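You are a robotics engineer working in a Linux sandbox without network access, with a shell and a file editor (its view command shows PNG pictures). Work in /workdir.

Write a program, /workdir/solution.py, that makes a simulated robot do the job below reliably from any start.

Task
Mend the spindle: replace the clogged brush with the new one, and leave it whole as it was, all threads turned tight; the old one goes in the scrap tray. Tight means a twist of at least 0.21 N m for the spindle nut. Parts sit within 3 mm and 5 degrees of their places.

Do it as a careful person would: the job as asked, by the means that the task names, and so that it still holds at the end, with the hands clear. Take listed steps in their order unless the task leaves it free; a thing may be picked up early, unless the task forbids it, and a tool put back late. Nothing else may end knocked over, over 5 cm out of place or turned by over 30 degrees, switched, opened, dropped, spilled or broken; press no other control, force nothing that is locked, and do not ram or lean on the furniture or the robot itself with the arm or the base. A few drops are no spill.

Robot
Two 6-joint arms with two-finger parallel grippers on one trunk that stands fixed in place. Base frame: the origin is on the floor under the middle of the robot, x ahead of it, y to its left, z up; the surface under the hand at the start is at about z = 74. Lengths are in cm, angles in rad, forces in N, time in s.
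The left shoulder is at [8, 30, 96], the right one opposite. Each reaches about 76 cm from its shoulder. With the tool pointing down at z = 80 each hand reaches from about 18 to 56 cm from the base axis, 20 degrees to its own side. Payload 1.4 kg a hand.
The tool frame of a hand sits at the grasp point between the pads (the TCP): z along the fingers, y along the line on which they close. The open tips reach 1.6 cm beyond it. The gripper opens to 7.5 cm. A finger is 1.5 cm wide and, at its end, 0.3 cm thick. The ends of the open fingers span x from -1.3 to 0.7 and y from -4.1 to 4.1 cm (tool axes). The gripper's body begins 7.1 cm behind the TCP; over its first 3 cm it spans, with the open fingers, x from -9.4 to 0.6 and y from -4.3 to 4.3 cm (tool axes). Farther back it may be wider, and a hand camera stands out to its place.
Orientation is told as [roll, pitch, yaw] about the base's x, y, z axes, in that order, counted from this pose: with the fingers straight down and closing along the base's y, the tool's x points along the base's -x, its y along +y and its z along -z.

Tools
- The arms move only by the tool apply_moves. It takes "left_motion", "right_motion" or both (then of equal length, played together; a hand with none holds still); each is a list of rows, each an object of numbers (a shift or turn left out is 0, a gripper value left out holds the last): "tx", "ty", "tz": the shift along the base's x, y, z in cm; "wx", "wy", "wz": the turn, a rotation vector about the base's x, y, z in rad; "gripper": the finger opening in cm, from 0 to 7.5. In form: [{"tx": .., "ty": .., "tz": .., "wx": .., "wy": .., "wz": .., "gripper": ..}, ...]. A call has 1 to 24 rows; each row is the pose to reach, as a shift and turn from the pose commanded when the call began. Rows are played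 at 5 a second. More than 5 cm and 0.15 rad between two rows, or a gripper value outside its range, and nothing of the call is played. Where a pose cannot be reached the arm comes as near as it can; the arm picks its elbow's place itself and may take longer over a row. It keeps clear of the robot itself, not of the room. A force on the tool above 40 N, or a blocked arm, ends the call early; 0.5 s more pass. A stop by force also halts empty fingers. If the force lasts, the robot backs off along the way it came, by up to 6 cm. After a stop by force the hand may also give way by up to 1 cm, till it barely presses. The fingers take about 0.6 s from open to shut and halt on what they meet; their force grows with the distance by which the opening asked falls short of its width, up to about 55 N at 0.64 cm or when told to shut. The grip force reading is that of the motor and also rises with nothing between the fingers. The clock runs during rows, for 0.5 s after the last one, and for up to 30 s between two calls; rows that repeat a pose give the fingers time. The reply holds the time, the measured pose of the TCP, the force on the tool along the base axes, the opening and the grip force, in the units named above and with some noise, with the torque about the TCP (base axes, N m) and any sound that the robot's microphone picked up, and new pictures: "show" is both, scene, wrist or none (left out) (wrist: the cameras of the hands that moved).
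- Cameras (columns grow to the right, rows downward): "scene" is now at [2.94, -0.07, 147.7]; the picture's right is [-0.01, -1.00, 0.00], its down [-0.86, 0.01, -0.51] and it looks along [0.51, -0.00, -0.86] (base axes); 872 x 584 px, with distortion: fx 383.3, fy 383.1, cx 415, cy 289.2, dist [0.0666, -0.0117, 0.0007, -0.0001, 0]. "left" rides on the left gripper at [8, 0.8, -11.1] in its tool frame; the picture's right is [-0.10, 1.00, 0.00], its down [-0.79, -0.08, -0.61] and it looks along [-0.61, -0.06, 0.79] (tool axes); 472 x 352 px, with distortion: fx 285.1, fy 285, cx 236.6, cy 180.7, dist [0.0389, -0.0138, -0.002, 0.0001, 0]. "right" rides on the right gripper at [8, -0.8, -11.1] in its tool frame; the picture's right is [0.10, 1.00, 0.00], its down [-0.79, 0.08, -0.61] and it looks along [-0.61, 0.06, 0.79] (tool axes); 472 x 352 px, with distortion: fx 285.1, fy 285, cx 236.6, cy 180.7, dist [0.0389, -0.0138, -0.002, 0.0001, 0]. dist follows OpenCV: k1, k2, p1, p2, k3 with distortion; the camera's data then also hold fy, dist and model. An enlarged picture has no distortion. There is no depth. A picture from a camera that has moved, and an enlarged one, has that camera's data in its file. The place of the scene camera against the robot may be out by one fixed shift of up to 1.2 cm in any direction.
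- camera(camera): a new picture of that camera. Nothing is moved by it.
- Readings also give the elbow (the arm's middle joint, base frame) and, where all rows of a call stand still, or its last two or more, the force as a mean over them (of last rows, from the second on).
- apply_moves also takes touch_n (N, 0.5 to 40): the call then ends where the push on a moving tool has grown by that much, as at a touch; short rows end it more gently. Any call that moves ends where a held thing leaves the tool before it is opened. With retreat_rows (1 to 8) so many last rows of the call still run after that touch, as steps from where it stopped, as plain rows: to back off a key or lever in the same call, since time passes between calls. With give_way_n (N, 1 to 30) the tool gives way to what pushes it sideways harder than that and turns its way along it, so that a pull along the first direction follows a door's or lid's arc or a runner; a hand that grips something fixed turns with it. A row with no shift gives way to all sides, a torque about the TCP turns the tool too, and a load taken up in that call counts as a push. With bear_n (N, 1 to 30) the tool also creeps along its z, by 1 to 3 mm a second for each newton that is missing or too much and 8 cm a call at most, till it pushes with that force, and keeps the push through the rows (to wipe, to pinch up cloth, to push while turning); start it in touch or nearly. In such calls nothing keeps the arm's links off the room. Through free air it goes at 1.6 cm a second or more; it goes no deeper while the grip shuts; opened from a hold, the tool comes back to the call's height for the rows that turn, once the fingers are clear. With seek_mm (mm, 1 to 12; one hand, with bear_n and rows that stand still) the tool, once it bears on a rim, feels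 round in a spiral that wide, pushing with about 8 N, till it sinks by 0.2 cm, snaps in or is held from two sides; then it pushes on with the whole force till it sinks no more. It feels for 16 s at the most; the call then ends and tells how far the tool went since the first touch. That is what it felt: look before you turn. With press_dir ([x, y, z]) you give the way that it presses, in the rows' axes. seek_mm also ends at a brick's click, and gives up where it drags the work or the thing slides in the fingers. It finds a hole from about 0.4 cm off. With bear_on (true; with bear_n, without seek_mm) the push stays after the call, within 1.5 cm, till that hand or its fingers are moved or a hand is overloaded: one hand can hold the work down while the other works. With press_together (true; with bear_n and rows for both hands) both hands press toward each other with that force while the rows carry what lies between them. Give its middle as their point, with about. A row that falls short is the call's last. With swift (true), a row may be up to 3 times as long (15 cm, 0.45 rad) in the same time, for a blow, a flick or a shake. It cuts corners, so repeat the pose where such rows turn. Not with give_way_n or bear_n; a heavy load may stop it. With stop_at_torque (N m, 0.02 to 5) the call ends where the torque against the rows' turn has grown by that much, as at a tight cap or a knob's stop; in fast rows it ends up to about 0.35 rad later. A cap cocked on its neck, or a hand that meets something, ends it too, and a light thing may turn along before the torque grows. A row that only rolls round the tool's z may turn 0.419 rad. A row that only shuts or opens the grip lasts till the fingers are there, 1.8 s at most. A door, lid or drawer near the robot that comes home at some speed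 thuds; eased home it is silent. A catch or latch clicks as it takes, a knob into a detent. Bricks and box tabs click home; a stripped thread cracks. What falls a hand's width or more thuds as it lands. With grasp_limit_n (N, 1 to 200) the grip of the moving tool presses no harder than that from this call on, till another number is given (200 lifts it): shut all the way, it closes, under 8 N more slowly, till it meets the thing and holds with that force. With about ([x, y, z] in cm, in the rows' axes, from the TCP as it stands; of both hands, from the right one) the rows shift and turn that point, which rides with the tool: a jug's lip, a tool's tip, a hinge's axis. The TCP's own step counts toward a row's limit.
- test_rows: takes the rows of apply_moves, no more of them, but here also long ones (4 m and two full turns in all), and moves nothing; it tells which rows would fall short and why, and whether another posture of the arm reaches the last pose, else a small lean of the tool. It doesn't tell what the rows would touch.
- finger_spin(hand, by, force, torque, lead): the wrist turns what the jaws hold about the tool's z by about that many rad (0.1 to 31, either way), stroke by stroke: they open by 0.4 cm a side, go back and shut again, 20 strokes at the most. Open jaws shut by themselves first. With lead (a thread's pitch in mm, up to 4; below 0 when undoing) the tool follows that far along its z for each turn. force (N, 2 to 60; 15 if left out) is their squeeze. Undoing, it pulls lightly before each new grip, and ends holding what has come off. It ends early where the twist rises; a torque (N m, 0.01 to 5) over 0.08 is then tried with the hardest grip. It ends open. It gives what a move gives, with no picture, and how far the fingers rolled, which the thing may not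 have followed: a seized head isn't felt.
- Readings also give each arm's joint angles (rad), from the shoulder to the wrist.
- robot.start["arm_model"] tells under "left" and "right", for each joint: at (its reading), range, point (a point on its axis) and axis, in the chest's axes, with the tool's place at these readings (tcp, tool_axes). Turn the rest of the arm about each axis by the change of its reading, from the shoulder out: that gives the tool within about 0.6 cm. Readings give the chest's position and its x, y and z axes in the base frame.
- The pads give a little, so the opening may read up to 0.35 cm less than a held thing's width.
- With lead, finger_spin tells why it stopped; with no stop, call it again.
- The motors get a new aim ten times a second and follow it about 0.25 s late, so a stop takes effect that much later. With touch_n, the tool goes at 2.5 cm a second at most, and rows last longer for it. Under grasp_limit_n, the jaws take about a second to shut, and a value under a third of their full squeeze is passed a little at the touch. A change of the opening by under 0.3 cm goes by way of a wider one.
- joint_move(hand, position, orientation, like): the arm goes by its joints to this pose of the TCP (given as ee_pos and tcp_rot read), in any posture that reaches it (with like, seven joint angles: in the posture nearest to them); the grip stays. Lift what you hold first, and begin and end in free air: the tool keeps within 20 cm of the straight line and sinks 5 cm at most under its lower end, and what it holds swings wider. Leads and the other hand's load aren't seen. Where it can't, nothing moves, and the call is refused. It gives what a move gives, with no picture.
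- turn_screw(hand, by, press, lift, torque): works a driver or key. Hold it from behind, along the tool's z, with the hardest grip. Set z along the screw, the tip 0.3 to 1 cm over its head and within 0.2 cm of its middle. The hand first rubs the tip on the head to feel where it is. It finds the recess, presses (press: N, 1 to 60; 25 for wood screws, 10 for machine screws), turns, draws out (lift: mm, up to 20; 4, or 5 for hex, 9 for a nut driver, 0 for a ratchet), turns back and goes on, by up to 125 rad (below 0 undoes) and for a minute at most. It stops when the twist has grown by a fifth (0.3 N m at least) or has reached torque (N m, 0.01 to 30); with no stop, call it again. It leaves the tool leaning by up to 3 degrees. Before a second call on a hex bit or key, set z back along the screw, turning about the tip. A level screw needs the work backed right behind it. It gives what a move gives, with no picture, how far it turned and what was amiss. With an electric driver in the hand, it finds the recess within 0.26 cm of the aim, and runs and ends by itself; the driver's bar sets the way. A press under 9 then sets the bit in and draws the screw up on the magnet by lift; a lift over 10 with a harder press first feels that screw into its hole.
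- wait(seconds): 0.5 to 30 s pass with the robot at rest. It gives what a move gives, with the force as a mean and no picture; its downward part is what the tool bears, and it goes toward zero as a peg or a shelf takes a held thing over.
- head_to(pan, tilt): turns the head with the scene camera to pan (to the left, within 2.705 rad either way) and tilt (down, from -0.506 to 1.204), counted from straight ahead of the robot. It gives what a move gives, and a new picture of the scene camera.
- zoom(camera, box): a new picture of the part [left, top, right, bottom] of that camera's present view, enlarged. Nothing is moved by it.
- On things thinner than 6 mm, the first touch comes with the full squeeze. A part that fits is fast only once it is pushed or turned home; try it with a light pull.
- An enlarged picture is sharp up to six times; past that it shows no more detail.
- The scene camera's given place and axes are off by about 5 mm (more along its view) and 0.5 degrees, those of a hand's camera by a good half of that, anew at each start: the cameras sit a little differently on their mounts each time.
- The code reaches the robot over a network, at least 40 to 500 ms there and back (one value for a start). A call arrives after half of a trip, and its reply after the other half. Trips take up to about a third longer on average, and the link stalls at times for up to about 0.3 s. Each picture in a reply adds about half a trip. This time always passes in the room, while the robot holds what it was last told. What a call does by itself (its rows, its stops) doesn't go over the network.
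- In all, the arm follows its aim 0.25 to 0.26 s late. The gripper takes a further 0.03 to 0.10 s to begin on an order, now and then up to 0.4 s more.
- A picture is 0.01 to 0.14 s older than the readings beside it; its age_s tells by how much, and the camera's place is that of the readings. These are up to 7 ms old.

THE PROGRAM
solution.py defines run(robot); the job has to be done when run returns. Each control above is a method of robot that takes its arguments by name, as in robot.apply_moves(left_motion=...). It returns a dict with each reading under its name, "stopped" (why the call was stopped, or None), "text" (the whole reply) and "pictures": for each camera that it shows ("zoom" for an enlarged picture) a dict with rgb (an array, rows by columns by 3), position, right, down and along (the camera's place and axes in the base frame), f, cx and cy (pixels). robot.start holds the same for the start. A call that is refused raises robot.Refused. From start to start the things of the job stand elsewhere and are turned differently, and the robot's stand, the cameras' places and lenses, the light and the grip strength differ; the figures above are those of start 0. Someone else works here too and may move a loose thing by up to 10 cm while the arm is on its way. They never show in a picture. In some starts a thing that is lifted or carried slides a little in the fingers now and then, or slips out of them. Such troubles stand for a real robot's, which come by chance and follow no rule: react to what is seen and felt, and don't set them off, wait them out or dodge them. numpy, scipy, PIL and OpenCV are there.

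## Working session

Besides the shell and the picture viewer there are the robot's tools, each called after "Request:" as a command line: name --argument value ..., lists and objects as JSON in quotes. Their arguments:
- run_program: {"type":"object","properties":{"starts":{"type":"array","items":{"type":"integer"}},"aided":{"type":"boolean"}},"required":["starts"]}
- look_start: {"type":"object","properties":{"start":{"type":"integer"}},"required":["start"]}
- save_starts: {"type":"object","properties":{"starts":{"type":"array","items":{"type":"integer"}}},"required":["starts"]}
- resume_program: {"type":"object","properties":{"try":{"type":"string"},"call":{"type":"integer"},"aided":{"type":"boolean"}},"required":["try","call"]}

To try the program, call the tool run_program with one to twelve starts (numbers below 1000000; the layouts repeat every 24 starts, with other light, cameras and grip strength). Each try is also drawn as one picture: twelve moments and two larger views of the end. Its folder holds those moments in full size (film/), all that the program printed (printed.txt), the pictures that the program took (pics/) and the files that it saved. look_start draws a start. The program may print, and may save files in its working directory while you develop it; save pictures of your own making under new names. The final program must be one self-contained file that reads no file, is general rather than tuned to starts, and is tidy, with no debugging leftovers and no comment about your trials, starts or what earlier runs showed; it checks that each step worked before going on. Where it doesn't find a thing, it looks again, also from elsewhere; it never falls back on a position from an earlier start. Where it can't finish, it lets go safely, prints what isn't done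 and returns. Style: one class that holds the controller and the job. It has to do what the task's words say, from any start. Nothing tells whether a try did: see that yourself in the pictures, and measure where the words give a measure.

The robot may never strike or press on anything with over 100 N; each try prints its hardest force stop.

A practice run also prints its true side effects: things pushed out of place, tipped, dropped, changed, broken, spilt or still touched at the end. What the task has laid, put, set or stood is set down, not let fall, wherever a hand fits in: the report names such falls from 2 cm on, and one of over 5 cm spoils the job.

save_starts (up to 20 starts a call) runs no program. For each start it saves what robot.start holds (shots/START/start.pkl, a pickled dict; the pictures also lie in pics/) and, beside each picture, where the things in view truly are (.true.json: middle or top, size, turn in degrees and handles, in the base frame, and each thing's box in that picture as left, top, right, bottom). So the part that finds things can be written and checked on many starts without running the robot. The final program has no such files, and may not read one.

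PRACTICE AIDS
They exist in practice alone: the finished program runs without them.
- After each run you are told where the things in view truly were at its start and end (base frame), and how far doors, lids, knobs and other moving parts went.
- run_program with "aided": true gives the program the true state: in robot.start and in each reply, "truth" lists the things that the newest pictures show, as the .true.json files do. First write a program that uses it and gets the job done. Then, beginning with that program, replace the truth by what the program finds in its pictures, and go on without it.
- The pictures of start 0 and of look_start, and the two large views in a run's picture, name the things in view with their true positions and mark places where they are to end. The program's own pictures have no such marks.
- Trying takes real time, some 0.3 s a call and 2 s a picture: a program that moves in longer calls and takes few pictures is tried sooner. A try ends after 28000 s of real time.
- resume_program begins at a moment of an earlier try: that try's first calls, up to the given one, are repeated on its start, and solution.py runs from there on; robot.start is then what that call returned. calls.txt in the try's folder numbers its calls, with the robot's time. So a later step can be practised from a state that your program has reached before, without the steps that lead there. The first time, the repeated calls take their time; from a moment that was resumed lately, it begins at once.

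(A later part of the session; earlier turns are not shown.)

```bash
cd /workdir && ls -la . src dev view runs && cat src/a_geometry.py src/b_shapes.py
```

```text
.:
total 48
drwxr-xr-x  9 agent agent 4096 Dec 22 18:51 .
drwxr-xr-x 22 root  root  4096 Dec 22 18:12 ..
drwxr-xr-x  2 agent agent 4096 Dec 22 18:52 dev
drwxr-xr-x  2 agent agent 4096 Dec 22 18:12 pics
drwxr-xr-x  8 agent agent 4096 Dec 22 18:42 runs
drwxr-xr-x 42 agent agent 4096 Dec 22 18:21 shots
-rw-r--r--  1 agent agent 6842 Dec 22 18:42 solution.py
drwxr-xr-x  2 agent agent 4096 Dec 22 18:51 src
drwxr-xr-x  3 agent agent 4096 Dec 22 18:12 start0
drwxr-xr-x  2 agent agent 4096 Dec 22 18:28 view

dev:
total 60
drwxr-xr-x 2 agent agent 4096 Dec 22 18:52 .
drwxr-xr-x 9 agent agent 4096 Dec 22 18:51 ..
-rw-r--r-- 1 agent agent 3580 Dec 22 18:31 base.py
-rw-r--r-- 1 agent agent  502 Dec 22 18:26 e1.py
-rw-r--r-- 1 agent agent 1271 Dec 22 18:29 e2.py
-rw-r--r-- 1 agent agent  813 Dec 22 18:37 e3.py
-rw-r--r-- 1 agent agent 3262 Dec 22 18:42 e4.py
-rw-r--r-- 1 agent agent 6403 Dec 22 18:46 fit0.py
-rw-r--r-- 1 agent agent 2242 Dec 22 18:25 kin.py
-rw-r--r-- 1 agent agent  936 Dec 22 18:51 t1.py
-rw-r--r-- 1 agent agent 1307 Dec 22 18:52 t2.py
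-rw-r--r-- 1 agent agent 2161 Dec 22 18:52 t3.py
-rw-r--r-- 1 agent agent 1602 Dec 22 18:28 util.py
-rw-r--r-- 1 agent agent  954 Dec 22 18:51 vt.py

runs:
total 32
drwxr-xr-x 8 agent agent 4096 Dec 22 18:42 .
drwxr-xr-x 9 agent agent 4096 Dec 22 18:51 ..
drwxr-xr-x 4 agent agent 4096 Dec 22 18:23 003_start0
drwxr-xr-x 4 agent agent 4096 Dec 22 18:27 004_start0
drwxr-xr-x 4 agent agent 4096 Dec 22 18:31 005_start0
drwxr-xr-x 4 agent agent 4096 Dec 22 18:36 006_start0
drwxr-xr-x 4 agent agent 4096 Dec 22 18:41 007_start0
drwxr-xr-x 4 agent agent 4096 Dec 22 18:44 008_start0

src:
total 28
drwxr-xr-x 2 agent agent 4096 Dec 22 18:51 .
drwxr-xr-x 9 agent agent 4096 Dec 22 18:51 ..
-rw-r--r-- 1 agent agent 2460 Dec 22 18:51 a_geometry.py
-rw-r--r-- 1 agent agent 1788 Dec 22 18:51 b_shapes.py
-rw-r--r-- 1 agent agent 9004 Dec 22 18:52 c_vision.py

view:
total 9684
drwxr-xr-x 2 agent agent    4096 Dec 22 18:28 .
drwxr-xr-x 9 agent agent    4096 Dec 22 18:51 ..
-rw-r--r-- 1 agent agent  473978 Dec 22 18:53 a.png
-rw-r--r-- 1 agent agent 1882774 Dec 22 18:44 b.png
-rw-r--r-- 1 agent agent 3673438 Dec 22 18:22 m0.png
-rw-r--r-- 1 agent agent 3872087 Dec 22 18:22 m1.png
"""Replace the clogged brush of the deflashing spindle.

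The head camera finds the things on the mat.  The hand camera then fits edge models of the
spindle and its parts; these fits correct the arm's readings and tell how a part lies in the
fingers.  Lengths are in cm, angles in rad, poses are 4 x 4 matrices in the base frame.
"""
from types import SimpleNamespace

import cv2
import numpy as np

TABLE = 74.0
UP = np.array([0.0, 0.0, 1.0])
FINGERS_DOWN = np.diag([-1.0, 1.0, -1.0])
DEG = np.pi / 180


# ---------------------------------------------------------------------------- geometry

def rotation(vector):
    return cv2.Rodrigues(np.asarray(vector, float))[0]


def rotation_vector(matrix):
    return cv2.Rodrigues(np.ascontiguousarray(matrix))[0].ravel()


def about(axis, angle):
    """Rotation matrices about a base axis (0, 1, 2) for one angle or an array of them."""
    angle = np.asarray(angle, float)
    i, j = (axis + 1) % 3, (axis + 2) % 3
    matrix = np.zeros(angle.shape + (3, 3))
    matrix[..., axis, axis] = 1
    matrix[..., i, i] = matrix[..., j, j] = np.cos(angle)
    matrix[..., j, i] = np.sin(angle)
    matrix[..., i, j] = -np.sin(angle)
    return matrix


def pose(position, matrix=np.eye(3)):
    result = np.zeros(np.shape(matrix)[:-2] + (4, 4))
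    result[..., :3, :3], result[..., :3, 3], result[..., 3, 3] = matrix, position, 1
    return result


def inverse(frame):
    return np.linalg.inv(frame)


def carry(frame, points):
    """Points given in a frame, told in the frame's parent."""
    return np.asarray(points, float) @ frame[:3, :3].T + frame[:3, 3]


def shifted(frame, shift):
    result = frame.copy()
    result[..., :3, 3] += shift
    return result


def twisted(frame, twist, pivot):
    """A frame shifted by twist[:3] and turned about the pivot by twist[3:]."""
    turn = rotation(twist[3:])
    return pose(pivot + turn @ (frame[:3, 3] - pivot) + twist[:3], turn @ frame[:3, :3])


def twist_between(start, end):
    return np.r_[end[:3, 3] - start[:3, 3], rotation_vector(end[:3, :3] @ start[:3, :3].T)]


def spread(shift, turn):
    """Covariance of a twist from its standard deviations along and about the three axes."""
    return np.diag(np.r_[np.ones(3) * shift, np.ones(3) * turn] ** 2)


def wrap(angle):
    return (angle + np.pi) % (2 * np.pi) - np.pi


def lean(frame):
    """Angle of a frame's z axis from the vertical."""
    return float(np.arccos(min(1.0, abs(frame[2, 2]))))


# ---------------------------------------------------------------------------- shapes
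# A shape stands on z = 0 around its z axis.  solids (z0, z1, r0, r1) hide what lies behind
# them; rings (z, r, x, y), the outlines of walls (z0, z1, r) and plate edges are tracked.

def shape(solids=(), rings=(), walls=(), plate=None):
    rings = [tuple(ring) + (0.0, 0.0)[len(ring) - 2:] for ring in rings]
    return SimpleNamespace(solids=list(solids), rings=rings, walls=list(walls), plate=plate)


def stacked(base, parts):
    """The base shape with the given parts on their seats."""
    whole = shape(base.solids, base.rings, base.walls, base.plate)
    for part in parts:
        up = part.seat
        whole.solids += [(a + up, b + up, r0, r1) for a, b, r0, r1 in part.shape.solids]
        whole.rings += [(z + up, r, x, y) for z, r, x, y in part.shape.rings]
        whole.walls += [(a + up, b + up, r) for a, b, r in part.shape.walls]
    return whole


SHAFT_TIP = 15.97
BOLTS = [(x, y) for x in (-4.0, 4.0) for y in (-5.0, 5.0)]
SPINDLE = shape(
    solids=[(0, 6.16, 4.0, 4.0), (6.16, 6.76, 4.0, 3.6), (6.76, 7.3, 3.6, 1.4), (7.3, 8.4, 1.4, 1.4),
            (8.4, 9.2, 2.0, 2.0), (9.2, 13.9, 0.6, 0.6), (13.9, SHAFT_TIP, 0.38, 0.36)],
    rings=[(6.16, 4.0), (8.39, 1.995), (9.16, 1.995), (SHAFT_TIP, 0.29)]
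    + [(1.53, r, x, y) for x, y in BOLTS for r in (0.59, 0.22)],
    walls=[(1.5, 6.1, 4.0), (9.4, 13.7, 0.595), (14.3, 15.7, 0.37)],
    plate=(5.11, 6.19, 0.2, 1.04))
NUT_SHAPE = shape([(0, 1.6, 1.38, 1.36)], [(1.6, 1.35), (1.6, 0.5), (0.05, 1.38)], [(0.2, 1.4, 1.39)])
FLANGE_SHAPE = shape([(0, 1.1, 2.1, 2.08)], [(1.07, 2.08), (1.1, 0.72), (0.05, 2.1)], [(0.2, 0.9, 2.1)])
BRUSH_SHAPE = shape([(0.3, 3.6, 2.65, 2.65), (0, 4.0, 1.4, 1.38)], [(3.97, 1.38), (4.0, 0.72)])
```

```bash
cd /workdir && cat src/c_vision.py && cat dev/vt.py dev/util.py dev/base.py dev/kin.py
```

```text
def outline(body, eye):
    """Points and tangents of a shape's edges as they can be seen from the eye."""
    pieces = []

    def line(start, end):
        start, end = np.array(start, float), np.array(end, float)
        length = np.linalg.norm(end - start)
        count = int(min(16, 2 + 3 * length))
        share = (np.arange(count)[:, None] + 0.5) / count
        pieces.append((start + share * (end - start), np.tile((end - start) / length, (count, 1))))

    for z, radius, x, y in body.rings:
        count = int(np.clip(32 * radius, 10, 64))
        angle = np.arange(count) * 2 * np.pi / count
        cos, sin = np.cos(angle), np.sin(angle)
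        pieces.append((np.c_[x + radius * cos, y + radius * sin, 0 * cos + z], np.c_[-sin, cos, 0 * cos]))
    for low, high, radius in body.walls:
        half = np.arccos(min(1.0, radius / np.hypot(eye[0], eye[1])))
        for angle in np.arctan2(eye[1], eye[0]) + np.array([-half, half]):
            x, y = radius * np.cos(angle), radius * np.sin(angle)
            line((x, y, low), (x, y, high))
    if body.plate:
        x, y, low, high = body.plate
        for side in (-1, 1):
            z = low if side * eye[0] > x else high
            line((side * x, 0.5 - y, z), (side * x, y - 0.5, z))
            z = low if side * eye[1] > y else high
            line((0.5 - x, side * y, z), (x - 0.5, side * y, z))
    points, tangents = (np.vstack(column) for column in zip(*pieces))
    rays = eye - points
    rays /= np.linalg.norm(rays, axis=1)[:, None]
    probes = points[:, None] + rays[:, None] * np.r_[0.02, 0.1:1:0.1, 1:12:0.25][:, None]
    radial, z = np.hypot(probes[..., 0], probes[..., 1]), probes[..., 2]
    hidden = np.zeros(len(points), bool)
    for low, high, r0, r1 in body.solids:
        limit = r0 + (r1 - r0) * (z - low) / (high - low) - 0.03
        hidden |= ((z > low) & (z < high) & (radial < limit)).any(1)
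    return points[~hidden], tangents[~hidden]


# ---------------------------------------------------------------------------- pictures

def make_view(picture, frame):
    """An undistorted picture with its camera's pose; pixels marked in `covered` are ignored."""
    rgb = np.asarray(picture["rgb"], np.uint8)
    tone = cv2.GaussianBlur(16 * np.sqrt(rgb.astype(np.float32)), (0, 0), 0.8)
    grain = float(np.median(np.linalg.norm(tone[:, 1:] - tone[:, :-1], axis=2)))
    return SimpleNamespace(rgb=rgb, tone=tone, faint=max(5.0, 3 * grain), pose=frame, f=picture["f"],
                           centre=np.array([picture["cx"], picture["cy"]]),
                           covered=np.zeros(rgb.shape[:2], np.uint8))


def camera_pose(picture):
    left, _, right = np.linalg.svd(np.array([picture["right"], picture["down"], picture["along"]]).T)
    return pose(picture["position"], left @ right)


def project(view, points):
    local = (np.asarray(points, float) - view.pose[:3, 3]) @ view.pose[:3, :3]
    return view.centre + view.f * local[..., :2] / np.maximum(local[..., 2:], 0.5)


def sample(image, pixels):
    pixels = np.asarray(pixels, np.float32)
    return cv2.remap(image, pixels[..., 0], pixels[..., 1], cv2.INTER_LINEAR)


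def in_sight(view, pixels):
    height, width = view.covered.shape
    inside = ((pixels > 3) & (pixels < [width - 4, height - 4])).all(-1)
    index = np.where(inside[..., None], pixels, 0).astype(int)
    return inside & (view.covered[index[..., 1], index[..., 0]] == 0)


def cover(view, points):
    """Ignore the part of a view that the hull of these points takes up."""
    hull = cv2.convexHull(np.clip(project(view, points), -5000, 5000).astype(np.int32))
    cv2.fillConvexPoly(view.covered, hull, 1)


def edge_geometry(view, edges, frame, pivot):
    """Pixels and normals of the visible model edges, and how a twist of the model moves them."""
    points, tangents = edges(carry(inverse(frame), view.pose[:3, 3]))
    points, tangents = carry(frame, points), tangents @ frame[:3, :3].T
    pixels = project(view, points)
    along = project(view, points + 0.01 * tangents) - pixels
    normals = along[:, ::-1] * [1, -1] / (np.linalg.norm(along, axis=1)[:, None] + 1e-9)
    motions = [np.tile(axis, (len(points), 1)) for axis in np.eye(3)]
    motions += [np.cross(axis, points - pivot) for axis in np.eye(3)]
    slopes = np.stack([(project(view, points + 1e-3 * m) - pixels) / 1e-3 for m in motions], axis=2)
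    keep = in_sight(view, pixels)
    return pixels[keep], normals[keep], slopes[keep]


def nearest_edges(view, pixels, normals, width):
    """Offset along each normal to the likeliest edge in the picture, and its weight (0 to 1)."""
    steps = np.arange(-int(3 * width) - 3, int(3 * width) + 3.1, 0.5)
    across = pixels[:, None] + normals[:, None] * steps[:, None]
    sideways = (normals[:, ::-1] * [1, -1])[:, None]
    profile = sum(sample(view.tone, across + k * sideways) for k in (-1.5, 0, 1.5)) / 3
    slope = np.linalg.norm(profile[:, 2:] - profile[:, :-2], axis=2)
    before, here, after = slope[:, :-2], slope[:, 1:-1], slope[:, 2:]
    peak = (here >= before) & (here > after)
    offset = steps[2:-2] + peak * 0.25 * (before - after) / np.minimum(before - 2 * here + after, -1e-6)
    weight = peak * here ** 2 / (here ** 2 + view.faint ** 2) * np.exp(-0.5 * (offset / width) ** 2)
    best = np.arange(len(pixels)), weight.argmax(1)
    return offset[best], weight[best]


def edge_maps(view):
    """For eight directions: how clearly an edge runs across that direction at each pixel."""
    smooth = cv2.GaussianBlur(view.tone, (0, 0), 0.8)
    dx, dy = (cv2.Sobel(smooth, -1, a, 1 - a) / 8 for a in (1, 0))
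    xx, yy, xy = (dx * dx).sum(2), (dy * dy).sum(2), (dx * dy).sum(2)
    scale = (view.covered == 0) / (xx + yy + view.faint ** 2)
    cos, sin = (cv2.GaussianBlur((m * scale).astype(np.float32), (0, 0), 1.5) for m in (xx - yy, 2 * xy))
    return np.stack([cos * np.cos(k * np.pi / 4) + sin * np.sin(k * np.pi / 4) for k in range(8)])


def first_guesses(view, edges, frame, doubt, pivot):
    """Twists within the doubt (a covariance) that lay the model's edges roughly on the picture's."""
    pixels, normals, slopes = edge_geometry(view, edges, frame, pivot)
    if len(pixels) < 12:
        return []
    common = slopes.mean(0)
    twists = np.random.default_rng(0).normal(size=(80, 6)) @ np.linalg.cholesky(doubt).T
    twists[0] = 0
    warps = np.einsum("nij,kj->kni", slopes - common, twists)
    count = int(np.clip(6 * (warps ** 2).sum(2).mean(), 8, 80))
    reach = int(np.clip(3 * np.sqrt(np.linalg.eigvalsh(common @ doubt @ common.T)[-1]), 4, 110))
    pad = reach + 60
    maps = np.pad(edge_maps(view), ((0, 0), (pad, pad), (pad, pad)))
    bins = np.round(np.arctan2(normals[:, 1], normals[:, 0]) * 8 / np.pi).astype(int) % 8
    found = []
    for twist, warp in zip(twists[:count], warps):
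        corners = np.round(pixels + np.clip(warp, -55, 55)).astype(int) + pad - reach
        score = sum(maps[b, v:v + 2 * reach + 1, u:u + 2 * reach + 1] for b, (u, v) in zip(bins, corners))
        v, u = np.unravel_index(score.argmax(), score.shape)
        shift = np.linalg.pinv(common[:, :3]) @ (np.array([u, v]) - reach - common @ twist)
        found.append((score.max(), twist + np.r_[shift, 0, 0, 0]))
    return [twist for _, twist in sorted(found, key=lambda item: -item[0])[:3]]


def fit(view, edges, frame, prior, pivot):
    """Fit a model to a view.  edges(eye) gives its visible edges, frame its expected pose and
    prior the covariance of that pose as a twist about the pivot.  The result's support is the
    share of the model's edges that the picture confirms."""
    firmness = np.linalg.inv(prior)
    best = SimpleNamespace(pose=frame, twist=np.zeros(6), cov=prior, support=0.0, merit=-np.inf)
    for narrowing in (1.0, 0.25, 0.06):
        start = best
        for guess in first_guesses(view, edges, start.pose, narrowing * prior, pivot + start.twist[:3]):
            twist = start.twist + guess
            for width in (2.5, 2.0, 1.5, 1.2, 1.0, 1.0, 1.0):
                pixels, normals, slopes = edge_geometry(view, edges, twisted(frame, twist, pivot),
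                                                        pivot + twist[:3])
                if len(pixels) < 12:
                    break
                offset, weight = nearest_edges(view, pixels, normals, width)
                rows = np.einsum("ni,nij->nj", normals, slopes)
                cov = np.linalg.inv(rows.T @ (rows * weight[:, None]) + firmness)
                twist = twist + cov @ (rows.T @ (weight * offset) - firmness @ twist)
            else:
                merit = weight.mean() - 0.002 * twist @ firmness @ twist
                if merit > best.merit:
                    best = SimpleNamespace(pose=twisted(frame, twist, pivot), twist=twist, cov=cov,
                                           support=float(weight.mean()), merit=merit)
    return best


def fit_shape(view, body, frame, prior, pivot):
    return fit(view, lambda eye: outline(body, eye), frame, prior, pivot)
import sys; sys.path.insert(0,'/workdir/dev')
from util import *
import time
exec(''.join(open(f).read() for f in sorted(glob.glob('/workdir/src/[a-c]_*.py'))))
NS=SimpleNamespace
PARTS=dict(brush=NS(shape=BRUSH_SHAPE,seat=9.2),flange=NS(shape=FLANGE_SHAPE,seat=13.2),nut=NS(shape=NUT_SHAPE,seat=14.3))
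def V(p): return make_view(p,camera_pose(p))
def tool(e,h): 
    r=e[h+'_tcp_rot']; return pose(e[h+'_ee_pos'],about(2,r[2])@about(1,r[1])@about(0,r[0])@FINGERS_DOWN)
def draw(v,items,im=None):
    im=v.rgb.copy() if im is None else im
    im[v.covered>0]=im[v.covered>0]//2+np.array([40,0,40],np.uint8)
    for body,T in items:
        e=body if callable(body) else (lambda eye:outline(body,eye))
        px,n,_=edge_geometry(v,e,T,T[:3,3])
        if not len(px): continue
        o,w=nearest_edges(v,px,n,1.0)
        for a,ww in zip(px,w): cv2.circle(im,tuple(np.round(a*8).astype(int)),8,(0,255,0) if ww>.3 else (255,0,255),-1,8,3)
    return im
import pickle,cv2,numpy as np,glob,sys
np.set_printoptions(precision=3,suppress=True,linewidth=200)
def load(run):
    d=glob.glob(f'/workdir/runs/{int(run):03d}_*')[0]
    return pickle.load(open(d+'/log.pkl','rb'))
def pics(log,cam=None):
    out=[]
    for i,e in enumerate(log):
        for c,p in e['pics'].items():
            name=e['kw'].get('camera',c)
            if cam is None or name==cam or (cam=='hand' and name!='scene'): out.append((i,e,p))
    return out
def montage(ims,cols,path,scale=1,labels=None):
    h=max(i.shape[0] for i in ims); w=max(i.shape[1] for i in ims)
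    rows=(len(ims)+cols-1)//cols
    M=np.zeros((rows*h,cols*w,3),np.uint8)
    for k,i in enumerate(ims):
        i=np.ascontiguousarray(i).copy()
        cv2.putText(i,str(labels[k] if labels else k),(4,18),0,0.6,(255,255,0),2)
        M[k//cols*h:k//cols*h+i.shape[0],k%cols*w:k%cols*w+i.shape[1]]=i
    if scale!=1: M=cv2.resize(M,None,fx=scale,fy=scale,interpolation=cv2.INTER_AREA)
    cv2.imwrite(path,M[:,:,::-1])
import json
def jpic(path):
    p=json.load(open(path.replace('.png','.json'))); p={k:(np.array(v) if isinstance(v,list) else v) for k,v in p.items()}
    p['rgb']=cv2.imread(path)[:,:,::-1].copy(); return p
def camR(p):
    M=np.array([p['right'],p['down'],p['along']]).T
    u,s,v=np.linalg.svd(M); return u@v
def ray(p,u,v): return camR(p)@np.array([(u-p['cx'])/p['f'],(v-p['cy'])/p['f'],1])
def onz(p,u,v,z):
    d=ray(p,u,v); return p['position']+d*(z-p['position'][2])/d[2]
def proj(p,X):
    c=(np.asarray(X)-p['position'])@camR(p); return c[...,:2]/c[...,2:]*p['f']+[p['cx'],p['cy']]
import numpy as np, pickle, cv2
from scipy.spatial.transform import Rotation as Rot
R0=np.diag([-1.,1,-1])
def rpy(r): return Rot.from_euler('xyz',r).as_matrix()@R0
def rv(v): return Rot.from_rotvec(v).as_matrix()
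def logm(R): return Rot.from_matrix(R).as_rotvec()
def ori(az,tilt): return rv([0,0,np.radians(az)])@rv([0,-np.radians(tilt),0])@R0
np.set_printoptions(precision=3,suppress=True,linewidth=200)
class Dev:
    def __init__(s,robot):
        s.r=robot; s.last=dict(robot.start); s.log=[]; s.verbose=False
        s.cmd={h:s.pose(h) for h in ('left','right')}
    def pose(s,h): return np.array(s.last[h+'_ee_pos']),rpy(s.last[h+'_tcp_rot'])
    def call(s,name,**kw):
        r=getattr(s.r,name)(**kw)
        s.last.update(r)
        e={k:v for k,v in s.last.items() if k not in('pictures','arm_model')}
        e['call']=name; e['kw']=kw; e['cmd']=dict(s.cmd)
        e['pics']={c:dict(p) for c,p in (r.get('pictures') or {}).items()}
        s.log.append(e)
        return r
    def save(s): pickle.dump(s.log,open('log.pkl','wb'))
    def move(s,h,dp=(0,0,0),dw=(0,0,0),grip=None,step=2.5,wstep=0.12,hold=0,**kw):
        dp=np.array(dp,float);dw=np.array(dw,float)
        n=max(1,int(np.ceil(max(np.linalg.norm(dp)/step,np.linalg.norm(dw)/wstep))))
        parts=int(np.ceil((n+hold)/24)); n=int(np.ceil(n/parts))
        for k in range(parts):
            rows=[]
            for i in list(range(1,n+1))+[n]*(hold if k==parts-1 else 0):
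                f=i/n/parts
                row=dict(zip(('tx','ty','tz','wx','wy','wz'),map(float,np.r_[dp*f,dw*f])))
                if grip is not None: row['gripper']=grip
                rows.append(row)
            p,R=s.cmd[h]; s.cmd[h]=(p+dp/parts,rv(dw/parts)@R)
            r=s.call('apply_moves',**{h+'_motion':rows},**kw)
            if r['stopped']: print('STOP',r['stopped']); break
        return r
    def goto(s,h,p,R,n=2,tol=0.05,**kw):
        p=np.array(p,float)
        for i in range(n):
            pp,RR=s.pose(h)
            dp=p-pp; dw=logm(R@RR.T)
            if i and np.linalg.norm(dp)<tol and np.linalg.norm(dw)<0.005: break
            r=s.move(h,dp,dw,**kw)
            pp,RR=s.pose(h)
            if s.verbose: print('  goto',i,'err',pp-p,np.degrees(logm(RR@R.T)),'F',s.last[h+'_contact_force'],s.last[h+'_wrist_torque'])
        return r
    def show(s,h,tag=''):
        L=s.last; print(tag,'t',L['time_s'],L[h+'_ee_pos'],L[h+'_tcp_rot'],'F',L[h+'_contact_force'],'T',L[h+'_wrist_torque'],'w',L[h+'_grip_width'],L[h+'_grip_force'],L['stopped'])
    def truth(s,name):
        t=s.last.get('truth'); t=t['things'] if isinstance(t,dict) else t
        for x in t:
            if x['name']==name: return x
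def camR(p):
    M=np.array([p['right'],p['down'],p['along']]).T
    u,s,v=np.linalg.svd(M); return u@v
def proj(p,X):
    c=(np.asarray(X)-p['position'])@camR(p); return c[...,:2]/c[...,2:]*p['f']+[p['cx'],p['cy']]
CAMOFF={'right':([8,-0.8,-11.1],[[0.10,1,0],[-0.79,0.08,-0.61],[-0.61,0.06,0.79]]),'left':([8,0.8,-11.1],[[-0.10,1,0],[-0.79,-0.08,-0.61],[-0.61,-0.06,0.79]])}
def zoom_at(d,cam,X,k):
    if cam=='scene':
        if not hasattr(d,'scene'): d.scene=d.call('camera',camera='scene')['pictures']['scene']
        p=d.scene; W,H=872,584
    else:
        P,R=d.pose(cam); o,A=CAMOFF[cam]; A=np.array(A)@R.T
        p=dict(position=P+R@np.array(o),right=A[0],down=A[1],along=A[2],f=285.1,cx=236.6,cy=180.7); W,H=472,352
    u,v=proj(p,X); w,h=W/k/2,H/k/2
    u=np.clip(u,w,W-w); v=np.clip(v,h,H-h)
    return d.call('zoom',camera=cam,box=[int(u-w),int(v-h),int(u+w),int(v+h)])
import numpy as np, pickle
from scipy.spatial.transform import Rotation as Rot
R0=np.diag([-1.,1,-1])
def rpy(r): return Rot.from_euler('xyz',r).as_matrix()@R0
def rv(v): return Rot.from_rotvec(v).as_matrix()
def logm(R): return Rot.from_matrix(R).as_rotvec()
class Arm:
    def __init__(s,m,chest):
        idx=[0,1,3,4,5,6]
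        s.idx=idx
        s.at=np.array(m['at'])[idx]; s.rng=np.array(m['range'])[idx]
        s.pt=np.array(m['point'])[idx]+chest; s.ax=np.array(m['axis'])[idx]; s.ax/=np.linalg.norm(s.ax,axis=1)[:,None]
        s.p=np.array(m['tcp'])+chest; s.R=Rot.from_matrix(np.array(m['tool_axes']).T).as_matrix()
    def fk(s,q,jac=False):
        R=np.eye(3); t=np.zeros(3); P=[];A=[]
        for i in range(6):
            P.append(R@s.pt[i]+t); A.append(R@s.ax[i])
            Ri=rv(s.ax[i]*(q[i]-s.at[i]))
            t=t+R@(s.pt[i]-Ri@s.pt[i]); R=R@Ri
        p=R@s.p+t; Rt=R@s.R
        if not jac: return p,Rt
        P=np.array(P);A=np.array(A)
        return p,Rt,np.vstack([np.cross(A,p-P).T,A.T])
    def ik(s,p,R,q=None):
        q=s.at.copy() if q is None else q.copy()
        W=np.array([1,1,1,20,20,20.])
        for it in range(80):
            pp,RR,J=s.fk(q,True)
            e=np.r_[p-pp,logm(R@RR.T)]*W
            if np.linalg.norm(e)<1e-3: break
            J=J*W[:,None]
            dq=np.linalg.solve(J.T@J+0.5*np.eye(6),J.T@e)
            dq*=min(1,0.3/np.abs(dq).max())
            q=np.clip(q+dq,s.rng[:,0],s.rng[:,1])
        return q,np.linalg.norm(e)
if __name__=='__main__':
    st=pickle.load(open('shots/0/start.pkl','rb'))
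    np.set_printoptions(precision=2,suppress=True,linewidth=200)
    for h,xy in (('right',(44.3,-6)),('right',(44.3,-1)),('left',(49.3,9)),('left',(39.3,4))):
        A=Arm(st['arm_model'][h],np.array(st['chest position']))
        az=np.arctan2(xy[1]-A.pt[0][1],xy[0]-A.pt[0][0])
        for tilt in (0,15,30):
          for z in (89,94):
            out=[]
            for y in range(-120,121,20):
                R=rv([0,0,az+np.radians(y)])@rv([0,-np.radians(tilt),0])@R0
                q,e=A.ik(np.array([*xy,z]),R)
                out.append('%5.2f'%q[2] if e<0.05 else '  -  ')
            print(h,xy,'az%.0f'%np.degrees(az),'tilt',tilt,'z',z,' '.join(out))
```

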